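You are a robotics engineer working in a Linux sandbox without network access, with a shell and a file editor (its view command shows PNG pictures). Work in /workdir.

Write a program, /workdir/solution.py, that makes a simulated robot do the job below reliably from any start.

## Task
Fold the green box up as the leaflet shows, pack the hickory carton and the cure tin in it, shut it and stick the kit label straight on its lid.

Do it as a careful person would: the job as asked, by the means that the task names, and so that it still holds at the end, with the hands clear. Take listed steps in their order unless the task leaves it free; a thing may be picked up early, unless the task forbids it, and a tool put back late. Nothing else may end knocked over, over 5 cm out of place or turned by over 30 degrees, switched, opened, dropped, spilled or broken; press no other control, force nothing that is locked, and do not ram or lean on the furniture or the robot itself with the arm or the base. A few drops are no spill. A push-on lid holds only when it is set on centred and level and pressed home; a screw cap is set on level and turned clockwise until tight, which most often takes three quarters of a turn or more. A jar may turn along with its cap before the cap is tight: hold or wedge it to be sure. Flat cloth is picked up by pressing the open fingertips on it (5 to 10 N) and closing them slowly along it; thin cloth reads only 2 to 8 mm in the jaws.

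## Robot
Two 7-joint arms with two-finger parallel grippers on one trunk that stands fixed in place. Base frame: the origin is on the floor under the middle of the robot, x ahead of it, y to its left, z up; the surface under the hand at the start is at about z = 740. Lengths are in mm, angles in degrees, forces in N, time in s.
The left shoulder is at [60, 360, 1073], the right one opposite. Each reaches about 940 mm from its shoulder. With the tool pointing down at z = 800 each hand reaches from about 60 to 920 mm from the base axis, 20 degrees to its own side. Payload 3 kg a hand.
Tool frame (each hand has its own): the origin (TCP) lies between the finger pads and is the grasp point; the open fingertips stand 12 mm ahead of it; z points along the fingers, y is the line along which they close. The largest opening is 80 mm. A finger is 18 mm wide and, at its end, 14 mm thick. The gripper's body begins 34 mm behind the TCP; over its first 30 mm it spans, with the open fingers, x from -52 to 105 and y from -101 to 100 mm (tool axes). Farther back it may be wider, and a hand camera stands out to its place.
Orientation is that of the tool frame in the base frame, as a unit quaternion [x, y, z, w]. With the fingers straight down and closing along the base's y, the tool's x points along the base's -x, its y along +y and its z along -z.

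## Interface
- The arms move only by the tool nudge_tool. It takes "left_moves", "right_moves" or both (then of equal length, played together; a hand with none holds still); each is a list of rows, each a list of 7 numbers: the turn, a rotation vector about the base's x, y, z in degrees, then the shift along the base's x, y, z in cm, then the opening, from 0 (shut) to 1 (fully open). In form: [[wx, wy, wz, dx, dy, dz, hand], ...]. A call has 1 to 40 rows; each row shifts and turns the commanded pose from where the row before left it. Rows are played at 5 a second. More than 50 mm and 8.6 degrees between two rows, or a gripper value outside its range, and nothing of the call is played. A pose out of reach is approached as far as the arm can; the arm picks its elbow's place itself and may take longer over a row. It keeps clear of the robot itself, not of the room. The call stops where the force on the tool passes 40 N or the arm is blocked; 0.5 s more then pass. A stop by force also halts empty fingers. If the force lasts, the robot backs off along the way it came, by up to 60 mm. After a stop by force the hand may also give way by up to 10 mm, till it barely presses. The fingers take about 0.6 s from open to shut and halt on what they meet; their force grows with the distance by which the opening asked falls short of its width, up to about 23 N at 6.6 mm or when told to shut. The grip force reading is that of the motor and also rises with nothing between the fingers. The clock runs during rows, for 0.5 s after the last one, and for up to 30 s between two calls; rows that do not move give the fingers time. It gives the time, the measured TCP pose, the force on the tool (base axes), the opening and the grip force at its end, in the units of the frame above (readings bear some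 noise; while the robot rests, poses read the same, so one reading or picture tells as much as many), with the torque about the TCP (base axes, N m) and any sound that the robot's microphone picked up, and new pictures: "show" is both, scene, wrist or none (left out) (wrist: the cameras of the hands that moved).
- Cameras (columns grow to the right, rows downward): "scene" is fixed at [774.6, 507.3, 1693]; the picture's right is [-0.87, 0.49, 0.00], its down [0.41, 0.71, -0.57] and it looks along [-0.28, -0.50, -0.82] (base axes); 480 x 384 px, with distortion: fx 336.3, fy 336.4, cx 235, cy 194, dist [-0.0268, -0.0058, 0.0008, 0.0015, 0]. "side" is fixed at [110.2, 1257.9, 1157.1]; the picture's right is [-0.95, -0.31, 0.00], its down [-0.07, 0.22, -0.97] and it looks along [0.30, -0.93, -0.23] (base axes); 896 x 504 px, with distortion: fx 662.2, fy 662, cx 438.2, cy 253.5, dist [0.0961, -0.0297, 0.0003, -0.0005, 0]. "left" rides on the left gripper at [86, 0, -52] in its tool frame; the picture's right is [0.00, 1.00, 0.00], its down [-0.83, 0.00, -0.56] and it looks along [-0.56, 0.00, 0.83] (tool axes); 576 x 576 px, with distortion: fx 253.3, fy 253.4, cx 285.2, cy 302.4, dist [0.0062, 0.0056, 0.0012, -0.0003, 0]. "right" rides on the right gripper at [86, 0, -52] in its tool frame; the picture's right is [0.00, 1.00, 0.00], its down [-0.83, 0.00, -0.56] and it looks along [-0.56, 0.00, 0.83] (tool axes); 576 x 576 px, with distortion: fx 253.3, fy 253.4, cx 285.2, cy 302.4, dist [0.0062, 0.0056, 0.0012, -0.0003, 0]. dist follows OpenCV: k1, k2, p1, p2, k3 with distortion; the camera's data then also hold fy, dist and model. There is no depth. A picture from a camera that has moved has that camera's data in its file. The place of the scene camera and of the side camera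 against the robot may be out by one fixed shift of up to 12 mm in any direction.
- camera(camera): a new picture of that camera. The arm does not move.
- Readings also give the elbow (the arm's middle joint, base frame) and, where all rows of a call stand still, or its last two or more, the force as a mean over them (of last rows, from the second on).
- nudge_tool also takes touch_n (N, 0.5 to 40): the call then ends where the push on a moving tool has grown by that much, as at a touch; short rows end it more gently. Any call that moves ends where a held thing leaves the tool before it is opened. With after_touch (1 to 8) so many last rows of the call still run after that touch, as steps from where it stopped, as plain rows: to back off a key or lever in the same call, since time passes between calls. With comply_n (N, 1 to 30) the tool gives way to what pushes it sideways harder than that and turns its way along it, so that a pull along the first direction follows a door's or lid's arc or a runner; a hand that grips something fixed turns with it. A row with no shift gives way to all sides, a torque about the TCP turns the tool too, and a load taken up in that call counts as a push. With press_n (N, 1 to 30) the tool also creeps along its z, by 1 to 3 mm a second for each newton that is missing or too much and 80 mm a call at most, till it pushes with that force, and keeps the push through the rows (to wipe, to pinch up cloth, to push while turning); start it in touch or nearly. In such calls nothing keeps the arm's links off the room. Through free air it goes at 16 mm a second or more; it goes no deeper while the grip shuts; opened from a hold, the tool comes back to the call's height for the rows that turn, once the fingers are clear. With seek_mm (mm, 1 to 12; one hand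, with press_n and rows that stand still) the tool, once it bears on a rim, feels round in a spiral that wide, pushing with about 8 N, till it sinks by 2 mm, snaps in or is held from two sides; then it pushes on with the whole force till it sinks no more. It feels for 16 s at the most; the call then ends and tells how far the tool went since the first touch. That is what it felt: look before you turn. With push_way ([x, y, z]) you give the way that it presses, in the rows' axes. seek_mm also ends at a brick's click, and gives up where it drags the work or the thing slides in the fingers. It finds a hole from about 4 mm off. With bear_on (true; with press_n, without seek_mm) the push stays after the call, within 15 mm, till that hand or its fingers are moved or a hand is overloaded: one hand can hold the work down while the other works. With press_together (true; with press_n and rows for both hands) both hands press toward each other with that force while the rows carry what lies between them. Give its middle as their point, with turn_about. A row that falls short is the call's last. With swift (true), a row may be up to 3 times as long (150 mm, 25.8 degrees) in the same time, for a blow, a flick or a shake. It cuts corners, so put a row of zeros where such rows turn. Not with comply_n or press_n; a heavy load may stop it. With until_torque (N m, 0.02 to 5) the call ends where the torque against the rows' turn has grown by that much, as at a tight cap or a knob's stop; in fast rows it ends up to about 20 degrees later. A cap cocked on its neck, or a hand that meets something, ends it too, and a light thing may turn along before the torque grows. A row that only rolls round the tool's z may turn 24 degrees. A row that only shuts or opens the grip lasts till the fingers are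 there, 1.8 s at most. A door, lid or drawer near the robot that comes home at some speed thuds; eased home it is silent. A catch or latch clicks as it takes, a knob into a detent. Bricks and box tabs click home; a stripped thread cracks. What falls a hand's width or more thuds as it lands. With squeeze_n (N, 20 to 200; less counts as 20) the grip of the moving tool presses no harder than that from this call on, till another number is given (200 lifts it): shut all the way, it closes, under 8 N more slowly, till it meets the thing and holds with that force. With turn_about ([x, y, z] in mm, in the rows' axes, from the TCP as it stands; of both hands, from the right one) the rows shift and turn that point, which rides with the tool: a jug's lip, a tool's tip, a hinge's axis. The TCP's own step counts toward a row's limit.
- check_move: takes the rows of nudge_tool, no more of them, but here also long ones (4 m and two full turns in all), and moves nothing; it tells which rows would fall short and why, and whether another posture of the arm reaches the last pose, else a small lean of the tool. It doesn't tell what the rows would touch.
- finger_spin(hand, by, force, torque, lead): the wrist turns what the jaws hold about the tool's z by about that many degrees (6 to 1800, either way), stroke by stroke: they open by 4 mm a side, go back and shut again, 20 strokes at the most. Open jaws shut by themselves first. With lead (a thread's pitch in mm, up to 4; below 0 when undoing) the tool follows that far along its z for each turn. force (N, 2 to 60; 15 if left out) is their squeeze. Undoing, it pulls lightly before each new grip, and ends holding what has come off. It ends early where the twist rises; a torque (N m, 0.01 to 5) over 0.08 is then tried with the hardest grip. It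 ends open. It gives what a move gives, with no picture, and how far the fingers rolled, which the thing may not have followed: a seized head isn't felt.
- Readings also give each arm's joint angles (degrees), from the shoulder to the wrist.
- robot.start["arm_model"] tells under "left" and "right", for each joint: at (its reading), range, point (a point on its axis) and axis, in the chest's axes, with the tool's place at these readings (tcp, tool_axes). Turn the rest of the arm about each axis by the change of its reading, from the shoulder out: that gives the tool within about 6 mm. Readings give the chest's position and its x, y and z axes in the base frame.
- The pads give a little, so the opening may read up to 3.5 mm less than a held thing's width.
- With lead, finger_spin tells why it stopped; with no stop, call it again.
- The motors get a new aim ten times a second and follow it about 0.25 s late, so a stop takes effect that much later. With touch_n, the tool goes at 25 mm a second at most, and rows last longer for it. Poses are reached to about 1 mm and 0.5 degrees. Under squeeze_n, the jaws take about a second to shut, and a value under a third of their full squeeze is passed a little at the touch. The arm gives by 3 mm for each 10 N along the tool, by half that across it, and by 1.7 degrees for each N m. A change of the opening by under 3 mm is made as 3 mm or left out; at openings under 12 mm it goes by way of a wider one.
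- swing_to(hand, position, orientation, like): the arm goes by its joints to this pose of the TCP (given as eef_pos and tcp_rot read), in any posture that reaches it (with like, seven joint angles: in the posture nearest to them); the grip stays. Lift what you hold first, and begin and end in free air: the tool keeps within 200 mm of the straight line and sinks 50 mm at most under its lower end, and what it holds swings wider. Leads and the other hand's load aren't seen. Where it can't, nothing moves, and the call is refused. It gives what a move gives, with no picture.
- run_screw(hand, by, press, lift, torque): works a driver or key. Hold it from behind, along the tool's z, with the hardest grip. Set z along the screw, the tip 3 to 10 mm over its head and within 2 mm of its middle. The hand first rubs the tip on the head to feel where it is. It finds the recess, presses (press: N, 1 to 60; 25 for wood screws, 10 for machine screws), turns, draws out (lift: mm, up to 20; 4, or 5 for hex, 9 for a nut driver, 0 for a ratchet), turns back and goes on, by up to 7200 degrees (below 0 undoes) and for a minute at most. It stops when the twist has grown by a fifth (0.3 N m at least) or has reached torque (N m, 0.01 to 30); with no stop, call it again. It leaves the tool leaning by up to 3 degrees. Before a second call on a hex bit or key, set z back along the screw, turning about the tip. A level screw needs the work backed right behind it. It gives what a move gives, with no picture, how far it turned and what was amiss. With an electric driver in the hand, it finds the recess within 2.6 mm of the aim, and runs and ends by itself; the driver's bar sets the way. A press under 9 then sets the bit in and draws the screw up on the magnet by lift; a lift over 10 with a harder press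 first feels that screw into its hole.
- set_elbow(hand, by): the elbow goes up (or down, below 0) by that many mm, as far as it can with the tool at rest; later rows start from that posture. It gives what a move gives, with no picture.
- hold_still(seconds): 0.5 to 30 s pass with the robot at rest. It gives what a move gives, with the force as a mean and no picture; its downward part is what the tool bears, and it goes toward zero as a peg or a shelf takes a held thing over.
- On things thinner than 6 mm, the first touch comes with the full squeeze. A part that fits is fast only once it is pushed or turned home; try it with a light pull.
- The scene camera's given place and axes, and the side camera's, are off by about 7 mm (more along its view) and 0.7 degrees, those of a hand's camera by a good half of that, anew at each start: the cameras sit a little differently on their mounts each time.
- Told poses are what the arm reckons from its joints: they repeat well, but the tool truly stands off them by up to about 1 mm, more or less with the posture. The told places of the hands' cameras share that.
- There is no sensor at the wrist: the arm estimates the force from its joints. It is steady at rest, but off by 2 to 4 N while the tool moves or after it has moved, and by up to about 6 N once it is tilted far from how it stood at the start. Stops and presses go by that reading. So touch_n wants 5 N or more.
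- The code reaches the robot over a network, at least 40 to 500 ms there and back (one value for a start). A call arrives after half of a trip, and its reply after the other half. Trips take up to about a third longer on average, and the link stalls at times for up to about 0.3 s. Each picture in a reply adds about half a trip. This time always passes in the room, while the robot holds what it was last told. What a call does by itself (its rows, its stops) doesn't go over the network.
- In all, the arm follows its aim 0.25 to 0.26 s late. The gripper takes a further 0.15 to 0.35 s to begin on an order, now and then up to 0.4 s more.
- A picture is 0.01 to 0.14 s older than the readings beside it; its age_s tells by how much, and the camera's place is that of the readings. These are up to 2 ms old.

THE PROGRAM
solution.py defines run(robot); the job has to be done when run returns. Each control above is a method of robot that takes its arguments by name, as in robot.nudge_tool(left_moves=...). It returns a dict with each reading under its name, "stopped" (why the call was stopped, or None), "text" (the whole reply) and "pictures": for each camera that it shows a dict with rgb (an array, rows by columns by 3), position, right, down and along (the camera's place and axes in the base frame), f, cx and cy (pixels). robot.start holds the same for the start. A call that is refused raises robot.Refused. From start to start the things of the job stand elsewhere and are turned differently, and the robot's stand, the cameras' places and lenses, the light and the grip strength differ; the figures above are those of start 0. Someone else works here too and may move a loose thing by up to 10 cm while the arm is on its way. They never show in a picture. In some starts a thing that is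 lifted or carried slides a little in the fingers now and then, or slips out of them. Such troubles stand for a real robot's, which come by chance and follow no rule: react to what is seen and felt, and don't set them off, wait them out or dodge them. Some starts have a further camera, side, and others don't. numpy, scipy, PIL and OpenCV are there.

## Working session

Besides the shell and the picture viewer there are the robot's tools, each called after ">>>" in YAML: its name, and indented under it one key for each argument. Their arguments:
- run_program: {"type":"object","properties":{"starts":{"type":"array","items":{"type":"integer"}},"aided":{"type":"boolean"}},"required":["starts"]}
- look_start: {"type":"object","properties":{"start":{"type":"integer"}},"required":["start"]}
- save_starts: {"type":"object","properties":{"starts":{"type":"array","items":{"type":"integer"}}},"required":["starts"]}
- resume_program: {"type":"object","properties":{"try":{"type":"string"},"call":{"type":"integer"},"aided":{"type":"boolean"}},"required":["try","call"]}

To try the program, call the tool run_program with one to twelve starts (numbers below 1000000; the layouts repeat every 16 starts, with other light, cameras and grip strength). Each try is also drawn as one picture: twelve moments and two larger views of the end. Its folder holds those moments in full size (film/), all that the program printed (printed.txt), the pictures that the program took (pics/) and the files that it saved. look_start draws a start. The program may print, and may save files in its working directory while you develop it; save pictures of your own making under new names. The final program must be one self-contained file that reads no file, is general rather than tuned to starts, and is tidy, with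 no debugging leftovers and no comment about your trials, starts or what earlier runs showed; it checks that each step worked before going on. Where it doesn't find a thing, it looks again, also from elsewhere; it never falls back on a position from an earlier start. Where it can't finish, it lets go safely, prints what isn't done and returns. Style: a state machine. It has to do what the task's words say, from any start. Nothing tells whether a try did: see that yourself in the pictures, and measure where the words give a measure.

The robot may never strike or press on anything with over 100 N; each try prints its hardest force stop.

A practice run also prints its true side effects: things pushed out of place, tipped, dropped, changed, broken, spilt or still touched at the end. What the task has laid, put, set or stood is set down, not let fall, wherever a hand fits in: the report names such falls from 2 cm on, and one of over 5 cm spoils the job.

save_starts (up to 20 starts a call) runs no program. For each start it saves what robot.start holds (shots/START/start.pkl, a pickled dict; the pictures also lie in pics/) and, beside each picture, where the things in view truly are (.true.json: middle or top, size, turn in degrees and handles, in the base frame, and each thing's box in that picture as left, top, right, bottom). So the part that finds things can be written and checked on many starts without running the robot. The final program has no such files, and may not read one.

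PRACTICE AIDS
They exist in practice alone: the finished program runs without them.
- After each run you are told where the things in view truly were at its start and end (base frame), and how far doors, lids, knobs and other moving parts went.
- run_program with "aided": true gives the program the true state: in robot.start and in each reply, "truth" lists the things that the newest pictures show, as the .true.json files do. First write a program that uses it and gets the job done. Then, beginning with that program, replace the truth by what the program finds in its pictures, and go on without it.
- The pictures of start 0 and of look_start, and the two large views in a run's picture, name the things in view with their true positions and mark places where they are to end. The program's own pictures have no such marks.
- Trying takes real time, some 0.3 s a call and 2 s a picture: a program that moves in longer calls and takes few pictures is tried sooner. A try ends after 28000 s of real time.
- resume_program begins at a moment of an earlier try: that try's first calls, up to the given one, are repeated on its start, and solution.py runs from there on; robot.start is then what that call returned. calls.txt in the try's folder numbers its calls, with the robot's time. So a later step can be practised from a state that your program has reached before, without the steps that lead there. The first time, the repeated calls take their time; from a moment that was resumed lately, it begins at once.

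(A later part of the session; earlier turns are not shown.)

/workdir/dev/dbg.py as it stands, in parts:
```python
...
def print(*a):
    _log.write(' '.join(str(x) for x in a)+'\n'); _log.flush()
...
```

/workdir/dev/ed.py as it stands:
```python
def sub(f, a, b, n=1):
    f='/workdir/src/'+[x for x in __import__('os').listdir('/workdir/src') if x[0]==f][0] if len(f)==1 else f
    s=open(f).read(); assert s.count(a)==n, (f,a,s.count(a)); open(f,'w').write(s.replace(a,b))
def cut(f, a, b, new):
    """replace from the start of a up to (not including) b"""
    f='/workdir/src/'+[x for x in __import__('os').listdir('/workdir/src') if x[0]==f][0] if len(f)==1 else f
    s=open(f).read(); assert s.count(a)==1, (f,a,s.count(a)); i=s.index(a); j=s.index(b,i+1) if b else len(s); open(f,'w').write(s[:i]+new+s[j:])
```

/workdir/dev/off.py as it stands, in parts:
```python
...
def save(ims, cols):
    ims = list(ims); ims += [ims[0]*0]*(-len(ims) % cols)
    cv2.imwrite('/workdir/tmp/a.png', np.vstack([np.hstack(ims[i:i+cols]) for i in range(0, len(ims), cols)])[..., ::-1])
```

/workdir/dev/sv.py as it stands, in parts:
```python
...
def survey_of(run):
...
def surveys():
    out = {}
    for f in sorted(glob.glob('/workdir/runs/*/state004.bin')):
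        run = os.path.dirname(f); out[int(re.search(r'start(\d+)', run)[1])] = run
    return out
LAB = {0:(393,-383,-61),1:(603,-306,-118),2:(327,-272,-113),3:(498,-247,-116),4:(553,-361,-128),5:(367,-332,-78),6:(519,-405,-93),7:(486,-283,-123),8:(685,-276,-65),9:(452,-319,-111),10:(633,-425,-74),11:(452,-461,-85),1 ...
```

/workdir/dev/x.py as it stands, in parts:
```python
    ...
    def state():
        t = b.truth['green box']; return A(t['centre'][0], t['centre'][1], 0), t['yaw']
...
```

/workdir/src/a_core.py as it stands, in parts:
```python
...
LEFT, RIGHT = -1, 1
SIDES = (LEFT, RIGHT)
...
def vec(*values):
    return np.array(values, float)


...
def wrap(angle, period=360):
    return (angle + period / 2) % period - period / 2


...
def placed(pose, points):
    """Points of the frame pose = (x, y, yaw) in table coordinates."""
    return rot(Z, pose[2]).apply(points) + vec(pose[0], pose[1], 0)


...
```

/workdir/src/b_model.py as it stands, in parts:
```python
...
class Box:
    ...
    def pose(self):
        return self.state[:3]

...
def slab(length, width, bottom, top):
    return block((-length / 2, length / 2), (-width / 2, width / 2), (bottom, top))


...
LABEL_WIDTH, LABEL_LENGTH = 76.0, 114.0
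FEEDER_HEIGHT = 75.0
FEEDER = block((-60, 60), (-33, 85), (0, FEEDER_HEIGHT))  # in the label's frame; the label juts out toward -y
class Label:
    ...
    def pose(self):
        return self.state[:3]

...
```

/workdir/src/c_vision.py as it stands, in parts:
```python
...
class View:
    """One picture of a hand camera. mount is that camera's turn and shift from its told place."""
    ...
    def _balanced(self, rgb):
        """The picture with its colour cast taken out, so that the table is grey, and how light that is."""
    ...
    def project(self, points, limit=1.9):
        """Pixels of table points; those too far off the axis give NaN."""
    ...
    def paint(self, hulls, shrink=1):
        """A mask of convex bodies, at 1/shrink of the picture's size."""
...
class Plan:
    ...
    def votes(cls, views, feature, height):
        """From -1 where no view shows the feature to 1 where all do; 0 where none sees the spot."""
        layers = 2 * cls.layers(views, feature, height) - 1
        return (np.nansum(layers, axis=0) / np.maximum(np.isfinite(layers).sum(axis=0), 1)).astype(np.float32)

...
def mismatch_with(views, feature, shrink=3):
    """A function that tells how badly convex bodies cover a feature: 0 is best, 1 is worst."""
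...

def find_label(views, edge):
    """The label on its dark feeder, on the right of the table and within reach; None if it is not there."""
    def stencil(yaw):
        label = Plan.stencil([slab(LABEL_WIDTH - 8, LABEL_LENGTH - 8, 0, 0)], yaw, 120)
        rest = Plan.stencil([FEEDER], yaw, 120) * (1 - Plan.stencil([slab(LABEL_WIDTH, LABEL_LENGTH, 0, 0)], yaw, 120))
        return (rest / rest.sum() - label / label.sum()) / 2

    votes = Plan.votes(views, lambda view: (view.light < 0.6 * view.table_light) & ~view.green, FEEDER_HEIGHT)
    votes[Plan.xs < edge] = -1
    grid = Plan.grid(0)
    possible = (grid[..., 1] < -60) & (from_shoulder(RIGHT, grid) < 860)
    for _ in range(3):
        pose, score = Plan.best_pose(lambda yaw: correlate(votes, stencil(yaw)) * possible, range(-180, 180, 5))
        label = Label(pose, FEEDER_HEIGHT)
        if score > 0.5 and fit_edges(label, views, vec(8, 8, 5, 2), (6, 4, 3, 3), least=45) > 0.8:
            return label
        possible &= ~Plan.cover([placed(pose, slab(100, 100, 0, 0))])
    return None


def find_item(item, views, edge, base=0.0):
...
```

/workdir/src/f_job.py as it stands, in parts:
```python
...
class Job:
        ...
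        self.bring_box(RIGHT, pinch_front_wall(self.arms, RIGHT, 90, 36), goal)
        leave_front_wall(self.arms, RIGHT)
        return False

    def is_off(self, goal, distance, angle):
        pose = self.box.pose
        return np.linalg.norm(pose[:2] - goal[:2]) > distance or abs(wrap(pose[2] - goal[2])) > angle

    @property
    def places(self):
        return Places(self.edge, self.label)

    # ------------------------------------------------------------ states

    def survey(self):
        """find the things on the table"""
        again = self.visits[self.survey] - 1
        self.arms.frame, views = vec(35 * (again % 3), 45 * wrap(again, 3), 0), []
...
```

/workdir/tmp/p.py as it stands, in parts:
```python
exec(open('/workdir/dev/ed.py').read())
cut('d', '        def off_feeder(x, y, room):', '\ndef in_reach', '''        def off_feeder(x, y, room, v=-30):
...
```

```bash
cd /workdir && cat dev/sv.py; grep -E '^(LOOK|STATE)' runs/127_start190/log.txt | cut -c1-120; awk '/^STATE place_blank/{c++} c==4' runs/127_start190/log.txt | cut -c1-200;  awk '/^STATE place_blank/{c++} c>=1 && c<6' runs/127_start188/log.txt | grep -E '^(LOOK|STATE)' | cut -c1-120; head -8 runs/127_start180/log.txt | cut -c1-200; grep FIT runs/127_start180/log.txt | head
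```

```text
"""survey views of a run, rebuilt from its pics"""
exec(open('/workdir/dev/off.py').read())
import json, os, zlib, base64, re
REF = pickle.load(open('/workdir/runs/078_start12/survey.pkl', 'rb'))[1:]
def survey_of(run):
    ns = sorted({f[:3] for f in os.listdir(run+'/pics') if f.endswith('right.png')})[1:4]; rs = []
    for n, ref in zip(ns, REF):
        r = dict(ref); r['pictures'] = {}
        for h in ('left', 'right'):
            p = json.load(open(f'{run}/pics/{n}_{h}.json')); p['rgb'] = cv2.imread(f'{run}/pics/{n}_{h}.png')[..., ::-1].copy(); r['pictures'][h] = p
        rs.append(r)
    f = sorted(glob.glob(run+'/state00[1-9].bin'))[0]
    d = pickle.loads(zlib.decompress(base64.b64decode(open(f).read())))
    return views_of(rs, d['mounts']), d
def surveys():
    out = {}
    for f in sorted(glob.glob('/workdir/runs/*/state004.bin')):
        run = os.path.dirname(f); out[int(re.search(r'start(\d+)', run)[1])] = run
    return out
LAB = {0:(393,-383,-61),1:(603,-306,-118),2:(327,-272,-113),3:(498,-247,-116),4:(553,-361,-128),5:(367,-332,-78),6:(519,-405,-93),7:(486,-283,-123),8:(685,-276,-65),9:(452,-319,-111),10:(633,-425,-74),11:(452,-461,-85),12:(699,-276,-54),13:(673,-256,-63),14:(566,-254,-58),15:(573,-451,-89)}
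STATE survey #0 t=0
STATE clear_table #4 t=18
STATE clear_table #15 t=39
STATE place_blank #15 t=39
LOOK #16 q=0.94 [634 55 105] cpu0.3 err[0.6 0.3 -0.3]
STATE place_blank #22 t=61
LOOK #23 q=0.99 [659 159 137] cpu0.3 err[-0.0 0.3 0.5]
STATE place_blank #29 t=83
LOOK #30 q=0.99 [600 182 179] cpu0.2 err[-0.2 0.5 -0.0]
STATE place_blank #37 t=111
LOOK #38 q=0.99 [568 111 267] cpu0.3 err[-0.0 0.3 -0.3]
STATE place_blank #44 t=130
LOOK #45 q=0.99 [564 120 267] cpu0.3 err[0.2 0.6 0.4]
STATE place_blank #51 t=146
LOOK #52 q=0.99 [564 119 267] cpu0.3 err[0.1 0.4 0.5]
STATE place_blank #59 t=163
LOOK #60 q=0.99 [564 119 268] cpu0.3 err[0.6 0.5 -0.3]
STATE place_blank #37 t=111
  #38 snap:1595 t=118 | l[-249.7 19.7 359.5] F[0 0 -1] g79.7 | r[251.5 19.8 360.0] F[0 -1 -1] g79.8 ##  box[9 15] y-3
LOOK #38 q=0.99 [568 111 267] cpu0.3 err[-0.0 0.3 -0.3]
  #39 swing_to (array([-10, 10, 8, 121, 0, 50, -102]), array([9, -7, -17, 121, 19, 69, -105]))
  #40 place_blank:1725 t=123 | l[493.9 307.2 149.4] F[-0 0 -1] g0.0 | r[646.6 -87.2 150.9] F[-0 0 2] g0.0 ##  box[568 111] y-93
  #41 place_blank:1728 t=125 | l[494.9 306.3 14.5] F[0 -0 1] g0.0 | r[646.6 -86.1 14.7] F[-1 -0 0] g0.0 J[2 22 3 145 -11 14 16][32 43 -7 105 6 30 -8] ##  box[568 111] y-93
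  #42 place_blank:1729 t=127 | l[499.8 300.2 0.9] F[1 1 -0] g0.0 | r[641.7 -80.7 1.2] F[0 -4 3] g0.0 J[4 25 3 144 -12 13 17][33 45 -7 104 6 30 -8] ##  box[568 111] y-93
  #43 place_blank:1730 t=128 | l[474.8 303.6 1.1] F[1 1 -1] g0.0 | r[637.7 -68.1 1.4] F[-0 -6 4] g0.0 J[4 23 2 148 -12 10 18][34 45 -7 104 6 31 -7] ##  box[564 118] y-93
  #44 place_blank:1732 t=130 | l[470.3 309.4 150.0] F[1 1 -1] g0.0 | r[640.9 -70.5 149.1] F[-1 -0 -2] g0.0 ##  box[564 119] y-93
STATE place_blank #26 t=54
LOOK #27 q=0.99 [722 81 70] cpu0.3 err[0.5 0.5 0.1]
STATE place_blank #32 t=72
LOOK #33 q=0.99 [666 78 40] cpu0.3 err[-0.2 -0.4 0.4]
STATE place_blank #39 t=91
LOOK #40 q=0.97 [604 59 -11] cpu0.3 err[-0.4 -0.1 0.0]
STATE place_blank #48 t=118
LOOK #49 q=0.99 [582 115 -87] cpu0.3 err[0.3 -0.1 0.1]
STATE place_blank #54 t=134
LOOK #55 q=0.95 [593 120 -88] cpu0.3 err[-0.4 -0.4 0.5]
STATE raise_front #55 t=138
STATE raise_front #85 t=200
LOOK #86 q=0.88 [599 119 -87] cpu3.3 err[-0.3 -0.3 0.1] F=85 Lfe=-25 Rfe=-23
STATE raise_back #87 t=210
STATE raise_back #111 t=265
LOOK #112 q=0.76 [517 119 -89] cpu1.1 err[0.3 0.1 -0.3] F=85 B=65 lid=9 Lfe=-25 Rfe=-23
STATE fold_ears #112 t=269
STATE fold_ears #124 t=306
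LOOK #125 q=0.87 [518 118 -89] cpu2.6 err[0.2 -0.5 -0.4] F=86 B=47 lid=8 Lfe=87(81) Lbe=84(80) Rfe=-23
STATE fold_ears #142 t=358
LOOK #143 q=0.87 [522 207 -90] cpu2.6 err[0.1 -0.1 0.2] F=86 B=47 lid=8 Lfe=87(81) Lbe=84(80) Rfe=87(81) Rbe=88(83)
STATE raise_sides #143 t=362
STATE raise_sides #158 t=396
LOOK #159 q=0.81 [523 119 -90] cpu0.9 err[-0.4 -0.5 -0.0] F=86 B=48 lid=9 LO=41 Lfe=86(82) Lbe=84(80) RO=3 RI=-3(0) Rfe=
STATE raise_sides #174 t=432
LOOK #175 q=0.74 [523 205 -90] cpu0.8 err[-0.2 -0.6 0.1] F=86 B=50 lid=9 LO=40 Lbe=85(80) RO=41 Rbe=88(83)
STATE roll_right #175 t=436
STATE roll_right #198 t=489
LOOK #199 q=0.66 [523 206 -90] cpu1.1 err[0.3 -0.3 0.1] F=87 B=86 lid=-5 LO=36 Lbe=86(80) RT=90(80) RI=90(99)
STATE roll_left #199 t=493
STATE roll_left #223 t=539
LOOK #224 q=0.64 [524 120 -90] cpu0.6 err[-0.3 -0.2 -0.2] F=90 B=90 lid=-7 RT=90(80) RI=90(99)
STATE pack #225 t=546
STATE pack #237 t=572
LOOK #238 q=0.68 [526 120 -90] cpu0.2 err[-0.4 -0.4 0.1] F=90 B=90 lid=-7 RT=90(80) RI=90(99)
STATE pack #250 t=602
LOOK #251 q=0.75 [526 120 -90] cpu0.2 err[-0.3 -0.2 0.0] F=90 B=90 lid=-7 RT=90(80) RI=90(99)
STATE fold_wings #252 t=609
STATE fold_wings #264 t=637
LOOK #265 q=0.81 [526 121 -90] cpu1.0 err[-0.5 -0.4 -0.3] F=90 B=90 RT=90(80) RI=90(99)
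STATE fold_wings #273 t=657
LOOK #274 q=0.80 [521 206 -90] cpu0.2 err[0.2 -0.4 -0.3] F=90 B=90 RT=90(80) RI=90(99)
STATE fold_wings #286 t=687
LOOK #287 q=0.84 [521 207 -90] cpu0.9 err[-0.4 0.6 -0.2] F=90 B=90 lid=3 RT=90(80) RI=90(99)
STATE fold_tuck #287 t=689
STATE fold_tuck #303 t=725
LOOK #304 q=0.81 [521 56 -90] cpu0.9 err[-0.4 0.2 -0.2] F=90 B=90 lid=-28 tk=117(51) RT=90(80) RI=90(99)
STATE shut #304 t=727
STATE shut #321 t=766
LOOK #322 q=0.92 [521 56 -91] cpu0.6 err[0.8 -0.8 0.2] F=90 B=90 lid=85 tk=90 RT=90(80) RI=90(99)
STATE stick_label #322 t=769
STATE press_label #344 t=819
LOOK #345 q=0.93 [521 56 -91] cpu0.2 err[0.2 -0.1 0.2] F=90 B=90 lid=85 tk=90 RT=90(80) RI=90(99)
STATE finish #366 t=852
LOOK #367 q=0.95 [522 56 -91] cpu0.1 err[0.6 -0.2 0.2] F=90 B=90 lid=85 tk=90 RT=90(80) RI=90(99)
STATE survey #0 t=0
  #1 snap:1595 t=2 | l[400.0 299.7 300.6] F[-1 -1 2] g80.1 | r[400.1 -150.2 300.5] F[0 2 2] g80.1 ##  box[593 121] y172
  #2 snap:1595 t=6 | l[539.6 330.4 298.8] F[-2 0 2] g80.1 | r[539.6 -99.0 300.0] F[-1 0 2] g80.1 ##  box[593 121] y172
  #3 snap:1595 t=12 | l[540.1 200.7 301.4] F[-1 0 2] g80.1 | r[540.0 -200.5 300.4] F[-1 3 2] g80.1 ##  box[593 121] y172
FIT find_label 0.00 [796.0 -768.0 -135.0 75.0]
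FIT find_label 1.00 [552.7 -360.0 51.8 76.1]
ITEM hickory carton (array([724, 368, 84]), 21) err[-2.2 0.5 0.0]
ITEM cure tin (array([549, 325, -63]), 21) err[-1.2 -0.2 0.0]
FIT find_label 0.00 [796.0 -768.0 -135.0 75.0]
FIT find_label 1.00 [552.7 -360.0 51.8 76.1]
FIT label_on_lid 0.04 [499.7 31.8 -90.1 68.0]
FIT face_label 1.00 [552.5 -361.3 52.1 76.1]
```

```bash
cd /workdir && cat > tmp/ed2.py <<'EOF'
exec(open('/workdir/dev/ed.py').read())
# label orientation
sub('c', '''def find_label(views, edge):
''', '''def is_dark(view):
    return (view.light < 0.6 * view.table_light) & ~view.green


def find_label(views, edge):
''')
sub('c', "Plan.votes(views, lambda view: (view.light < 0.6 * view.table_light) & ~view.green, FEEDER_HEIGHT)", "Plan.votes(views, is_dark, FEEDER_HEIGHT)")
sub('c', '''least=45) > 0.8:
            return label
''', '''least=45) > 0.8:
            mismatch = mismatch_with(views, is_dark)
            flip = min((0, 180), key=lambda flip: mismatch([placed(label.pose + Z * flip, FEEDER)]))
            label.state[2] = wrap(label.state[2] + flip)
            return label
''')
EOF
python3 tmp/ed2.py; cat dev/off.py | head -30; cat > tmp/t4.py <<'EOF'
exec(open('/workdir/dev/sv.py').read())
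for s, run in sorted(surveys().items()):
    if s < 100: continue
    try: views, d = survey_of(run)
    except Exception as e: print(s, 'no', e); continue
    l = find_label(views, d['edge'])
    if l is None: print(s, None); continue
    m = mismatch_with(views, is_dark)
    print(s, s % 16, np.round(l.pose - LAB[s % 16], 1), [round(m([placed(l.pose + Z*f, FEEDER)]), 3) for f in (0, 180)])
EOF
python3 tmp/t4.py
```

```text
"""offline helpers: load the sources, make views from saved readings, overlays"""
import pickle, glob, time, types, sys
exec(''.join(open(f).read() for f in sorted(glob.glob('/workdir/src/*.py'))))
np.set_printoptions(precision=1, suppress=True, linewidth=200)
def views_of(readings, mounts):
    out = []
    for r in readings:
        a = Arms(types.SimpleNamespace(start=r))
        out += [View(a, s, mounts[s]) for s in SIDES if HAND[s] in r['pictures']]
    return out
def truth_of(readings):
    return {t['name']: t for r in readings for t in r.get('truth') or []}
def overlay(v, shape=None, size=480):
    im = np.clip(v.rgb, 0, 255).astype(np.uint8).copy()
    cv2.drawContours(im, cv2.findContours(v.hidden.astype(np.uint8), cv2.RETR_LIST, cv2.CHAIN_APPROX_NONE)[0], -1, (0,0,255), 1)
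    if shape is not None:
        ch, n, t, w = find_edges(shape, v, 3); P = shape.rims(v.eye); px = v.project(P[0]); clear = shape.contrast(v, *P)[1]
        for i, tt, ww in zip(ch, t, w):
            ok = np.linalg.norm(px[i]-tt) < 1.5 and ww > 0.1
            cv2.circle(im, tuple((px[i]*16).astype(int)), 16, ((255,255,0) if clear[i] else (0,255,255)) if ok else (255,0,0), -1, shift=4)
    return cv2.resize(im, (size, size), interpolation=cv2.INTER_AREA)
def save(ims, cols):
    ims = list(ims); ims += [ims[0]*0]*(-len(ims) % cols)
    cv2.imwrite('/workdir/tmp/a.png', np.vstack([np.hstack(ims[i:i+cols]) for i in range(0, len(ims), cols)])[..., ::-1])
112 0 [-0.2  1.4 -0.2] [np.float32(0.899), np.float32(0.948)]
114 2 [-0.3  1.8 -0.3] [np.float32(0.855), np.float32(0.905)]
117 5 [-0.3  1.1 -0.1] [np.float32(0.907), np.float32(0.941)]
124 12 [-0.4  0.6  0.4] [np.float32(0.962), np.float32(0.979)]
128 0 [ 0.5  1.2 -0.4] [np.float32(0.905), np.float32(0.952)]
130 2 [ 0.6  0.1 -0.2] [np.float32(0.849), np.float32(0.906)]
133 5 [ 0.7 -0.2  0.3] [np.float32(0.9), np.float32(0.943)]
140 12 [0.1 0.1 0.4] [np.float32(0.961), np.float32(0.98)]
144 0 [ 0.9  2.6 -0.3] [np.float32(0.905), np.float32(0.951)]
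145 1 [0.2 1.3 0.2] [np.float32(0.955), np.float32(0.97)]
146 2 [ 0.7  0.6 -0.3] [np.float32(0.856), np.float32(0.901)]
149 5 [1.1 1.9 0. ] [np.float32(0.894), np.float32(0.933)]
163 3 [-0.7  0.4 -0.3] [np.float32(0.91), np.float32(0.951)]
164 4 [0.1 0.8 0. ] [np.float32(0.972), np.float32(0.978)]
166 6 [-1.  -0.3  0.3] [np.float32(0.946), np.float32(0.963)]
167 7 [-0.7  0.6 -0.1] [np.float32(0.943), np.float32(0.969)]
168 8 [-0.7  0.6 -0.3] [np.float32(0.954), np.float32(0.975)]
169 9 [0.4 0.4 0.2] [np.float32(0.948), np.float32(0.969)]
170 10 [-0.   1.   0.5] [np.float32(0.963), np.float32(0.979)]
171 11 [ 2.   0.3 -0.1] [np.float32(0.968), np.float32(0.979)]
172 12 [1.1 0.1 0.1] [np.float32(0.959), np.float32(0.978)]
173 13 [ 0.3  0.6 -0.4] [np.float32(0.961), np.float32(0.979)]
174 14 [ -0.3  -0.4 179.4] [np.float32(0.97), np.float32(0.972)]
175 15 [-0.7 -0.5  0.4] [np.float32(0.961), np.float32(0.974)]
176 0 [-0.3  1.4 -0.3] [np.float32(0.902), np.float32(0.949)]
177 1 [1.  0.7 0.1] [np.float32(0.939), np.float32(0.963)]
178 2 [ 1.4  1.5 -0.3] [np.float32(0.841), np.float32(0.901)]
179 3 [ 0.2  0.4 -0. ] [np.float32(0.916), np.float32(0.953)]
180 4 [-0.3  1.  -0.2] [np.float32(0.968), np.float32(0.971)]
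181 5 [1.5 1.2 0. ] [np.float32(0.9), np.float32(0.942)]
182 6 [0.3 1.6 0.3] [np.float32(0.962), np.float32(0.971)]
183 7 [-1.7 -0.3 -0.3] [np.float32(0.946), np.float32(0.97)]
184 8 [-0.7 -0.8 -0.2] [np.float32(0.954), np.float32(0.976)]
185 9 [-0.3  0.6 -0.2] [np.float32(0.95), np.float32(0.97)]
188 12 [0.9 1.1 0.1] [np.float32(0.961), np.float32(0.98)]
190 14 [ 0.8  1.2 -0.6] [np.float32(0.955), np.float32(0.979)]
```

```bash
cd /workdir && cat > tmp/t5.py <<'EOF'
exec(open('/workdir/dev/sv.py').read())
ims = []
S = surveys()
for s in (174, 180):
    views, d = survey_of(S[s]); pose = vec(*LAB[s % 16])
    for v in views:
        if v.side != RIGHT: continue
        c = v.project(placed(pose, vec(0, 0, 75))[None])[0]
        im = np.clip(v.rgb, 0, 255).astype(np.uint8).copy()
        m = v.paint([placed(pose, FEEDER)])
        cv2.drawContours(im, cv2.findContours(m, cv2.RETR_LIST, cv2.CHAIN_APPROX_NONE)[0], -1, (255,0,0), 1)
        im2 = np.dstack([is_dark(v)*255]*3).astype(np.uint8); im2[v.hidden] = (0, 0, 120)
        ims += [cv2.resize(im, (400, 400))]
save(ims, 3)
EOF
python3 tmp/t5.py
```

```text
(no output)
```

View /workdir/tmp/a.png

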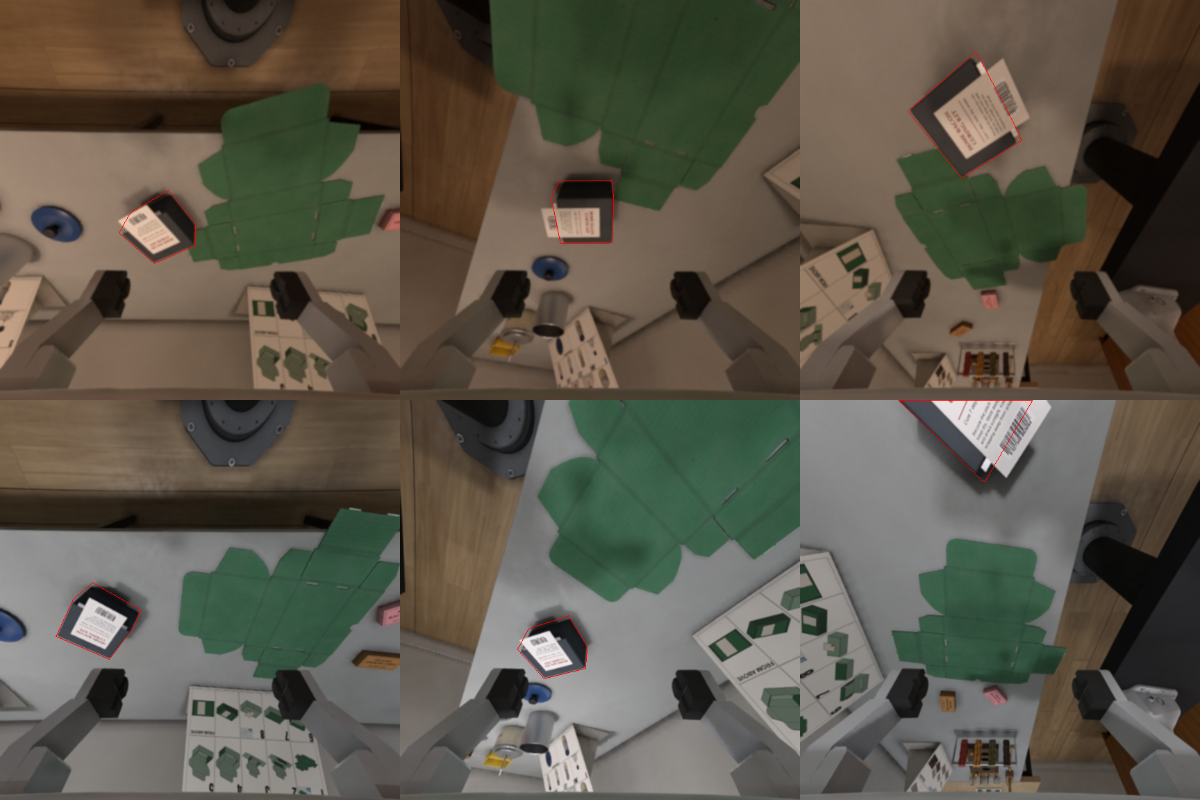

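```bash
cd /workdir && cat > tmp/ed2.py <<'EOF'
exec(open('/workdir/dev/ed.py').read())
sub('c', '''            mismatch = mismatch_with(views, is_dark)
            flip = min((0, 180), key=lambda flip: mismatch([placed(label.pose + Z * flip, FEEDER)]))
            label.state[2] = wrap(label.state[2] + flip)
''', '''            flip = max((0, 180), key=lambda flip: feeder_darkness(views, label.pose + Z * flip))
            label.state[2] = wrap(label.state[2] + flip)
''')
sub('c', '''def find_label(views, edge):
''', '''def feeder_darkness(views, pose):
    """The dark share of what the views show where the feeder would be, were the label at this pose."""
    label = placed(pose, slab(LABEL_WIDTH + 4, LABEL_LENGTH + 4, FEEDER_HEIGHT, FEEDER_HEIGHT))
    return np.mean(np.concatenate([is_dark(view)[(view.paint([placed(pose, FEEDER)]) > view.paint([label])) & ~view.hidden]
                                   for view in views]))


def find_label(views, edge):
''')
EOF
python3 tmp/ed2.py; sed -i 's/\[round(m(\[placed(l.pose + Z\*f, FEEDER)\]), 3) for f in (0, 180)\]/["%.2f" % feeder_darkness(views, l.pose + Z*f) for f in (0, 180)]/' tmp/t4.py; python3 tmp/t4.py | awk '{printf "%s | ", $0} NR%2==0{print ""}'
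```

```text
112 0 [-0.2  1.4 -0.2] ['0.91', '0.56'] | 114 2 [-0.3  1.8 -0.3] ['0.88', '0.60'] | 
117 5 [-0.3  1.1 -0.1] ['0.91', '0.59'] | 124 12 [-0.4  0.6  0.4] ['0.88', '0.41'] | 
128 0 [ 0.5  1.2 -0.4] ['0.91', '0.55'] | 130 2 [ 0.6  0.1 -0.2] ['0.92', '0.60'] | 
133 5 [ 0.7 -0.2  0.3] ['0.91', '0.54'] | 140 12 [0.1 0.1 0.4] ['0.89', '0.41'] | 
144 0 [ 0.9  2.6 -0.3] ['0.92', '0.54'] | 145 1 [0.2 1.3 0.2] ['0.85', '0.46'] | 
146 2 [ 0.7  0.6 -0.3] ['0.91', '0.66'] | 149 5 [1.1 1.9 0. ] ['0.93', '0.61'] | 
163 3 [-0.7  0.4 -0.3] ['0.88', '0.45'] | 164 4 [0.1 0.8 0. ] ['0.89', '0.47'] | 
166 6 [-1.  -0.3  0.3] ['0.90', '0.53'] | 167 7 [-0.7  0.6 -0.1] ['0.87', '0.45'] | 
168 8 [-0.7  0.6 -0.3] ['0.85', '0.41'] | 169 9 [0.4 0.4 0.2] ['0.89', '0.39'] | 
170 10 [-0.   1.   0.5] ['0.90', '0.55'] | 171 11 [ 2.   0.3 -0.1] ['0.92', '0.53'] | 
172 12 [1.1 0.1 0.1] ['0.88', '0.41'] | 173 13 [ 0.3  0.6 -0.4] ['0.87', '0.42'] | 
174 14 [-0.3 -0.4 -0.6] ['0.97', '0.88'] | 175 15 [-0.7 -0.5  0.4] ['0.87', '0.51'] | 
176 0 [-0.3  1.4 -0.3] ['0.91', '0.56'] | 177 1 [1.  0.7 0.1] ['0.84', '0.43'] | 
178 2 [ 1.4  1.5 -0.3] ['0.89', '0.58'] | 179 3 [ 0.2  0.4 -0. ] ['0.86', '0.44'] | 
180 4 [-0.3  1.  -0.2] ['0.80', '0.47'] | 181 5 [1.5 1.2 0. ] ['0.92', '0.54'] | 
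182 6 [0.3 1.6 0.3] ['0.78', '0.50'] | 183 7 [-1.7 -0.3 -0.3] ['0.88', '0.46'] | 
184 8 [-0.7 -0.8 -0.2] ['0.87', '0.41'] | 185 9 [-0.3  0.6 -0.2] ['0.88', '0.42'] | 
188 12 [0.9 1.1 0.1] ['0.85', '0.40'] | 190 14 [ 0.8  1.2 -0.6] ['0.85', '0.36'] | 
```

```bash
cd /workdir && cat > tmp/t6.py <<'EOF'
exec(open('/workdir/dev/sv.py').read())
def old(self, rgb):
    pixels = rgb[::4, ::4][~self.hidden[::4, ::4]]
    top = pixels.max(axis=1); lit = pixels[(top > 60) & (top < 245)]
    sat = np.ptp(lit, axis=1) / lit.max(axis=1)
    cast = np.ones(3)
    for limit in (0.36, 0.15, 0.1):
        b = lit / cast; grey = lit[np.ptp(b, axis=1) < limit * b.max(axis=1)]
        cast = np.median(grey / grey.mean(axis=1, keepdims=True), axis=0)
    g2 = lit[sat < 0.2]; c2 = np.median(g2 / g2.mean(axis=1, keepdims=True), axis=0) if len(g2) else cast*0
    self.info = (len(g2), len(grey), c2, cast, np.percentile(grey.mean(axis=1), 60))
    return rgb, 200.
View._balanced = old
for s, run in sorted(surveys().items()):
    if s < 100: continue
    views, d = survey_of(run)
    t = str(s)
    for side in SIDES:
        I = [v.info for v in views if v.side == side]
        t += ' | n %s new %s cast %s spread %.2f diff %.2f L%d' % (min(i[0] for i in I), min(i[1] for i in I), ' '.join('%.2f' % x for x in I[0][3]), np.ptp([i[3] for i in I], axis=0).max(), max(np.abs(i[2]-i[3]).max() for i in I), I[0][4])
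    print(t)
EOF
python3 tmp/t6.py
```

```text
112 | n 7602 new 7190 cast 1.00 1.01 0.99 spread 0.00 diff 0.00 L132 | n 8949 new 8220 cast 0.99 1.02 0.99 spread 0.00 diff 0.00 L136
114 | n 8367 new 7846 cast 0.99 1.04 0.97 spread 0.00 diff 0.00 L153 | n 10408 new 9604 cast 0.97 1.03 1.00 spread 0.00 diff 0.00 L162
117 | n 6941 new 8646 cast 1.08 1.02 0.90 spread 0.00 diff 0.00 L111 | n 8283 new 7775 cast 1.01 1.03 0.95 spread 0.00 diff 0.00 L128
124 | n 4637 new 4640 cast 1.05 1.02 0.93 spread 0.00 diff 0.00 L154 | n 6454 new 6233 cast 1.02 1.02 0.96 spread 0.00 diff 0.00 L132
128 | n 7561 new 7164 cast 0.98 1.03 0.99 spread 0.00 diff 0.00 L133 | n 8620 new 8061 cast 0.97 1.03 0.99 spread 0.00 diff 0.00 L146
130 | n 8248 new 7914 cast 1.03 1.02 0.95 spread 0.00 diff 0.00 L114 | n 9837 new 9358 cast 1.00 1.03 0.96 spread 0.00 diff 0.00 L109
133 | n 8892 new 8614 cast 1.04 1.01 0.95 spread 0.00 diff 0.00 L112 | n 8383 new 7342 cast 1.00 1.01 0.99 spread 0.00 diff 0.00 L128
140 | n 4426 new 4347 cast 1.02 1.03 0.95 spread 0.00 diff 0.00 L129 | n 5568 new 5519 cast 1.04 1.03 0.93 spread 0.00 diff 0.00 L118
144 | n 7495 new 7133 cast 1.00 1.01 0.99 spread 0.00 diff 0.00 L117 | n 8369 new 7913 cast 1.02 1.01 0.96 spread 0.00 diff 0.00 L115
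145 | n 7253 new 7143 cast 1.00 1.04 0.96 spread 0.00 diff 0.00 L176 | n 6322 new 6458 cast 1.06 1.03 0.92 spread 0.00 diff 0.00 L169
146 | n 8356 new 8021 cast 1.03 1.03 0.94 spread 0.00 diff 0.00 L164 | n 10266 new 9708 cast 1.03 1.02 0.95 spread 0.00 diff 0.00 L160
149 | n 9557 new 9132 cast 0.99 1.02 0.99 spread 0.00 diff 0.00 L135 | n 8741 new 7970 cast 1.00 1.02 0.98 spread 0.00 diff 0.00 L143
163 | n 7719 new 7624 cast 1.01 1.04 0.94 spread 0.00 diff 0.00 L127 | n 10321 new 9363 cast 0.99 1.03 0.98 spread 0.00 diff 0.00 L145
164 | n 5269 new 5859 cast 1.07 1.03 0.90 spread 0.00 diff 0.00 L135 | n 4833 new 6434 cast 1.08 1.02 0.89 spread 0.00 diff 0.00 L128
166 | n 5941 new 5722 cast 0.96 1.02 1.02 spread 0.00 diff 0.00 L141 | n 7039 new 6442 cast 0.96 1.02 1.02 spread 0.00 diff 0.00 L155
167 | n 6045 new 5714 cast 1.00 1.01 0.99 spread 0.00 diff 0.00 L166 | n 6113 new 8009 cast 1.08 1.02 0.90 spread 0.00 diff 0.00 L162
168 | n 6106 new 6031 cast 1.03 1.04 0.93 spread 0.00 diff 0.00 L133 | n 6822 new 6331 cast 1.01 1.04 0.95 spread 0.01 diff 0.00 L143
169 | n 7127 new 6992 cast 1.00 1.02 0.98 spread 0.00 diff 0.00 L140 | n 7346 new 6268 cast 0.98 1.02 1.00 spread 0.00 diff 0.00 L139
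170 | n 8418 new 8193 cast 1.01 1.02 0.96 spread 0.00 diff 0.00 L137 | n 7184 new 6712 cast 1.04 1.02 0.95 spread 0.00 diff 0.00 L147
171 | n 8086 new 7938 cast 0.99 1.02 0.99 spread 0.00 diff 0.00 L129 | n 7782 new 7180 cast 0.98 1.01 1.00 spread 0.00 diff 0.00 L153
172 | n 4841 new 4692 cast 0.97 1.03 1.01 spread 0.00 diff 0.00 L154 | n 6608 new 6432 cast 1.01 1.01 0.98 spread 0.00 diff 0.00 L142
173 | n 5087 new 5806 cast 1.06 1.01 0.92 spread 0.26 diff 0.26 L138 | n 7316 new 6930 cast 1.01 1.01 0.98 spread 0.00 diff 0.00 L139
174 | n 6462 new 6400 cast 1.05 1.02 0.93 spread 0.00 diff 0.00 L137 | n 20 new 6152 cast 1.17 0.99 0.84 spread 0.01 diff 0.16 L121
175 | n 10079 new 9883 cast 1.01 1.02 0.96 spread 0.00 diff 0.00 L156 | n 8442 new 7804 cast 0.98 1.04 0.98 spread 0.00 diff 0.00 L161
176 | n 7269 new 6919 cast 1.01 1.03 0.97 spread 0.00 diff 0.00 L139 | n 8528 new 8293 cast 0.94 1.04 1.02 spread 0.00 diff 0.00 L130
177 | n 7342 new 7225 cast 1.02 1.04 0.94 spread 0.00 diff 0.00 L135 | n 7118 new 6267 cast 1.00 1.02 0.97 spread 0.01 diff 0.00 L160
178 | n 8254 new 7963 cast 1.05 1.02 0.93 spread 0.00 diff 0.00 L171 | n 10555 new 9756 cast 1.02 1.02 0.96 spread 0.00 diff 0.00 L175
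179 | n 8327 new 7978 cast 0.97 1.06 0.97 spread 0.00 diff 0.00 L127 | n 10168 new 9244 cast 0.98 1.03 0.98 spread 0.00 diff 0.00 L146
180 | n 5827 new 5632 cast 0.97 1.02 1.01 spread 0.00 diff 0.00 L146 | n 7087 new 6512 cast 0.98 1.02 1.00 spread 0.00 diff 0.00 L135
181 | n 9056 new 8728 cast 1.01 1.03 0.96 spread 0.00 diff 0.00 L126 | n 8521 new 7721 cast 1.01 1.02 0.97 spread 0.00 diff 0.00 L144
182 | n 5603 new 5570 cast 1.04 1.03 0.92 spread 0.00 diff 0.00 L150 | n 6448 new 6534 cast 1.06 1.02 0.92 spread 0.00 diff 0.00 L159
183 | n 6080 new 5820 cast 1.01 1.02 0.96 spread 0.00 diff 0.00 L148 | n 8453 new 7936 cast 0.98 1.02 0.99 spread 0.00 diff 0.00 L134
184 | n 5444 new 6287 cast 1.06 1.03 0.91 spread 0.00 diff 0.00 L121 | n 6934 new 6083 cast 0.99 1.03 0.97 spread 0.00 diff 0.00 L145
185 | n 7180 new 7069 cast 1.00 1.03 0.97 spread 0.00 diff 0.00 L106 | n 7154 new 6145 cast 0.99 1.02 0.98 spread 0.00 diff 0.00 L126
188 | n 4750 new 4638 cast 1.01 1.02 0.97 spread 0.00 diff 0.00 L135 | n 6678 new 6451 cast 0.99 1.03 0.98 spread 0.00 diff 0.00 L157
190 | n 6516 new 6435 cast 1.05 1.02 0.93 spread 0.00 diff 0.00 L151 | n 6862 new 6017 cast 1.01 1.02 0.97 spread 0.00 diff 0.00 L152
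```

```bash
cd /workdir && cat > tmp/ed2.py <<'EOF'
exec(open('/workdir/dev/ed.py').read())
cut('c', '''        top = pixels.max(axis=1)
''', '''    @property
    def eye''', '''        pixels = pixels[(pixels.max(axis=1) > 60) & (pixels.max(axis=1) < 245)]
        hues = pixels / pixels.mean(axis=1, keepdims=True)
        cast = np.float32([1.03, 1.02, 0.95])
        for leeway in ((0.18, 0.08, 0.18), 0.08, 0.06):
            grey = (np.abs(hues - cast) < leeway).all(axis=1)
            if grey.sum() < 200:
                return rgb, 140.0
            cast = np.median(hues[grey], axis=0)
        return rgb / cast, float(np.percentile(pixels[grey].mean(axis=1), 60))

''')
EOF
python3 tmp/ed2.py; cat > tmp/t6.py <<'EOF'
exec(open('/workdir/dev/off.py').read())
import os
class V: pass
for run in sorted(glob.glob('/workdir/runs/12[27]_start*')):
    t = run[-12:]
    for h in ('left', 'right'):
        C = []
        for f in sorted(glob.glob(run+'/pics/*_%s.png' % h)):
            rgb = cv2.GaussianBlur(cv2.imread(f)[..., ::-1].astype(np.float32), (0, 0), 0.7)
            v = V(); v.hidden = np.zeros((576, 576), bool); v.hidden[370:] = True
            b, L = View._balanced(v, rgb); C.append(np.r_[rgb.sum((0, 1))/b.sum((0, 1)), L])
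        C = np.array(C); m = np.median(C, axis=0); d = np.abs(C-m)[:, :3].max(axis=1)
        t += ' | n%d cast %.2f %.2f %.2f dev %.3f (%d) L %d..%d' % (len(C), *m[:3], d.max(), (d > 0.02).sum(), C[:, 3].min(), C[:, 3].max())
    print(t)
EOF
python3 tmp/t6.py;  python3 tmp/t4.py | awk '{printf "%s | ", $0} NR%3==0{print ""}' | tail -8
```

```text
122_start170 | n28 cast 1.01 1.02 0.96 dev 0.003 (0) L 128..159 | n18 cast 1.04 1.02 0.94 dev 0.004 (0) L 132..153
122_start171 | n36 cast 0.99 1.02 0.99 dev 0.005 (0) L 114..149 | n25 cast 0.98 1.01 1.00 dev 0.007 (0) L 139..175
122_start172 | n41 cast 0.97 1.03 1.00 dev 0.205 (4) L 98..183 | n31 cast 1.01 1.01 0.97 dev 0.007 (0) L 134..157
122_start173 | n36 cast 1.06 1.01 0.92 dev 0.014 (0) L 116..145 | n25 cast 1.01 1.02 0.97 dev 0.011 (0) L 125..146
122_start174 | n38 cast 1.05 1.02 0.93 dev 0.004 (0) L 110..148 | n30 cast 1.17 0.99 0.84 dev 0.007 (0) L 93..126
122_start175 | n42 cast 1.01 1.02 0.96 dev 0.003 (0) L 123..157 | n29 cast 0.98 1.04 0.98 dev 0.008 (0) L 130..165
127_start176 | n47 cast 1.01 1.03 0.96 dev 0.009 (0) L 111..148 | n28 cast 0.94 1.04 1.01 dev 0.009 (0) L 108..132
127_start177 | n26 cast 1.02 1.04 0.94 dev 0.007 (0) L 129..165 | n18 cast 1.01 1.02 0.97 dev 0.012 (0) L 130..161
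127_start178 | n25 cast 1.05 1.02 0.94 dev 0.007 (0) L 147..184 | n19 cast 1.02 1.02 0.95 dev 0.006 (0) L 157..184
127_start179 | n25 cast 0.97 1.06 0.97 dev 0.003 (0) L 101..149 | n19 cast 0.99 1.03 0.98 dev 0.009 (0) L 131..157
127_start180 | n40 cast 0.97 1.02 1.01 dev 0.163 (1) L 107..165 | n29 cast 0.98 1.02 1.00 dev 0.003 (0) L 122..154
127_start181 | n43 cast 1.01 1.03 0.96 dev 0.005 (0) L 116..156 | n26 cast 1.01 1.02 0.97 dev 0.005 (0) L 125..158
127_start182 | n37 cast 1.04 1.04 0.92 dev 0.005 (0) L 119..155 | n26 cast 1.06 1.03 0.92 dev 0.003 (0) L 149..175
127_start183 | n33 cast 1.01 1.03 0.96 dev 0.003 (0) L 131..155 | n25 cast 0.99 1.02 0.99 dev 0.006 (0) L 137..167
127_start184 | n38 cast 1.06 1.03 0.91 dev 0.005 (0) L 98..132 | n25 cast 0.99 1.04 0.97 dev 0.005 (0) L 121..146
127_start185 | n36 cast 1.00 1.03 0.97 dev 0.004 (0) L 96..122 | n25 cast 0.99 1.02 0.98 dev 0.004 (0) L 114..142
127_start188 | n39 cast 1.01 1.02 0.97 dev 0.005 (0) L 125..170 | n28 cast 0.99 1.03 0.98 dev 0.004 (0) L 143..173
127_start190 | n14 cast 1.05 1.02 0.93 dev 0.005 (0) L 121..151 | n11 cast 1.01 1.02 0.97 dev 0.004 (0) L 127..158
163 3 [-0.7  0.4 -0.3] ['0.89', '0.45'] | 164 4 [0.1 0.8 0. ] ['0.89', '0.47'] | 166 6 [-1.  -0.3  0.3] ['0.90', '0.53'] | 
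167 7 [-0.7  0.6 -0.1] ['0.87', '0.46'] | 168 8 [-0.7  0.6 -0.3] ['0.85', '0.41'] | 169 9 [0.4 0.4 0.2] ['0.89', '0.40'] | 
170 10 [-0.1  1.1  0.5] ['0.90', '0.55'] | 171 11 [ 2.   0.3 -0.1] ['0.92', '0.53'] | 172 12 [1.1 0.1 0.1] ['0.88', '0.42'] | 
173 13 [ 0.3  0.6 -0.4] ['0.88', '0.43'] | 174 14 [ 0.1 -0.2 -0.6] ['0.87', '0.37'] | 175 15 [-0.7 -0.5  0.4] ['0.87', '0.51'] | 
176 0 [-0.3  1.4 -0.3] ['0.91', '0.57'] | 177 1 [1.  0.7 0.1] ['0.84', '0.43'] | 178 2 [ 1.4  1.5 -0.4] ['0.90', '0.59'] | 
179 3 [ 0.2  0.4 -0. ] ['0.86', '0.44'] | 180 4 [-0.2  1.  -0.2] ['0.82', '0.48'] | 181 5 [1.5 1.2 0. ] ['0.92', '0.56'] | 
182 6 [0.3 1.6 0.3] ['0.77', '0.50'] | 183 7 [-1.7 -0.3 -0.3] ['0.88', '0.46'] | 184 8 [-0.7 -0.8 -0.2] ['0.87', '0.41'] | 
185 9 [-0.3  0.6 -0.2] ['0.88', '0.42'] | 188 12 [0.9 1.1 0.1] ['0.85', '0.40'] | 190 14 [ 0.9  1.2 -0.5] ['0.86', '0.36'] | 
```

```bash
cd /workdir && cat > tmp/t7.py <<'EOF'
exec(open('/workdir/dev/off.py').read())
class V: pass
out = []
for run in ('122_start172', '127_start180'):
    for f in sorted(glob.glob('/workdir/runs/'+run+'/pics/*_left.png')):
        rgb = cv2.GaussianBlur(cv2.imread(f)[..., ::-1].astype(np.float32), (0, 0), 0.7)
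        v = V(); v.hidden = np.zeros((576, 576), bool); v.hidden[370:] = True
        b, L = View._balanced(v, rgb); c = rgb.sum((0, 1))/b.sum((0, 1))
        if abs(c[0]-0.97) > 0.03: print(f, '%.2f %.2f %.2f' % tuple(c)); out.append(cv2.resize(rgb.astype(np.uint8), (300, 300)))
save(out, 5)
EOF
python3 tmp/t7.py
```

```text
/workdir/runs/122_start172/pics/001_left.png 1.17 1.03 0.80
/workdir/runs/122_start172/pics/022_left.png 1.15 1.03 0.81
/workdir/runs/122_start172/pics/311_left.png 1.17 1.03 0.80
/workdir/runs/122_start172/pics/324_left.png 1.17 1.03 0.80
/workdir/runs/127_start180/pics/001_left.png 1.13 1.02 0.85
```

View /workdir/tmp/a.png

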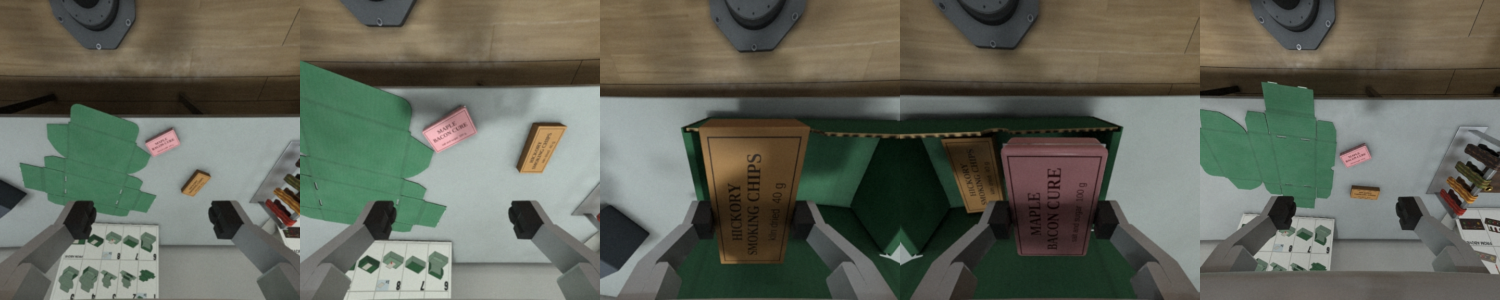

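```bash
cd /workdir && cat > tmp/ed2.py <<'EOF'
exec(open('/workdir/dev/ed.py').read())
cut('c', '''        cast = np.float32([1.03, 1.02, 0.95])
''', '''        return rgb / cast, float(''', '''        cast = np.float32([1.02, 1.02, 0.96])
        first = max(0.06, np.percentile(np.abs(hues - cast).max(axis=1), 15)) if len(hues) else 0
        for leeway in (min(first, 0.2), 0.06, 0.06):
            grey = np.abs(hues - cast).max(axis=1) < leeway
            if grey.sum() < 200:
                return rgb, 140.0
            cast = np.median(hues[grey], axis=0)
''')
EOF
python3 tmp/ed2.py; python3 tmp/t6.py
```

```text
122_start170 | n28 cast 1.01 1.02 0.96 dev 0.003 (0) L 128..159 | n18 cast 1.04 1.02 0.94 dev 0.004 (0) L 132..153
122_start171 | n36 cast 0.99 1.02 0.99 dev 0.005 (0) L 114..149 | n25 cast 0.98 1.01 1.00 dev 0.007 (0) L 139..175
122_start172 | n41 cast 0.97 1.03 1.00 dev 0.011 (0) L 137..183 | n31 cast 1.01 1.01 0.97 dev 0.007 (0) L 134..157
122_start173 | n36 cast 1.06 1.01 0.92 dev 0.014 (0) L 116..145 | n25 cast 1.01 1.02 0.97 dev 0.011 (0) L 125..146
122_start174 | n38 cast 1.05 1.02 0.93 dev 0.004 (0) L 110..148 | n30 cast 1.17 0.99 0.84 dev 0.007 (0) L 93..126
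122_start175 | n42 cast 1.01 1.02 0.96 dev 0.003 (0) L 123..157 | n29 cast 0.98 1.04 0.98 dev 0.008 (0) L 130..165
127_start176 | n47 cast 1.01 1.03 0.96 dev 0.009 (0) L 111..148 | n28 cast 0.94 1.04 1.01 dev 0.009 (0) L 108..132
127_start177 | n26 cast 1.02 1.04 0.94 dev 0.007 (0) L 129..165 | n18 cast 1.01 1.02 0.97 dev 0.012 (0) L 130..161
127_start178 | n25 cast 1.05 1.02 0.94 dev 0.007 (0) L 147..184 | n19 cast 1.02 1.02 0.95 dev 0.006 (0) L 157..184
127_start179 | n25 cast 0.97 1.06 0.97 dev 0.003 (0) L 101..149 | n19 cast 0.99 1.03 0.98 dev 0.009 (0) L 131..157
127_start180 | n40 cast 0.97 1.02 1.01 dev 0.005 (0) L 115..165 | n29 cast 0.98 1.02 1.00 dev 0.003 (0) L 122..154
127_start181 | n43 cast 1.01 1.03 0.96 dev 0.005 (0) L 116..156 | n26 cast 1.01 1.02 0.97 dev 0.005 (0) L 125..158
127_start182 | n37 cast 1.04 1.04 0.92 dev 0.005 (0) L 119..155 | n26 cast 1.06 1.03 0.92 dev 0.003 (0) L 149..175
127_start183 | n33 cast 1.01 1.03 0.96 dev 0.003 (0) L 131..155 | n25 cast 0.99 1.02 0.99 dev 0.006 (0) L 137..167
127_start184 | n38 cast 1.06 1.03 0.91 dev 0.005 (0) L 98..132 | n25 cast 0.99 1.04 0.97 dev 0.005 (0) L 121..146
127_start185 | n36 cast 1.00 1.03 0.97 dev 0.004 (0) L 96..122 | n25 cast 0.99 1.02 0.98 dev 0.004 (0) L 114..142
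127_start188 | n39 cast 1.01 1.02 0.97 dev 0.005 (0) L 125..170 | n28 cast 0.99 1.03 0.98 dev 0.004 (0) L 143..173
127_start190 | n14 cast 1.05 1.02 0.93 dev 0.005 (0) L 121..151 | n11 cast 1.01 1.02 0.97 dev 0.004 (0) L 127..158
```

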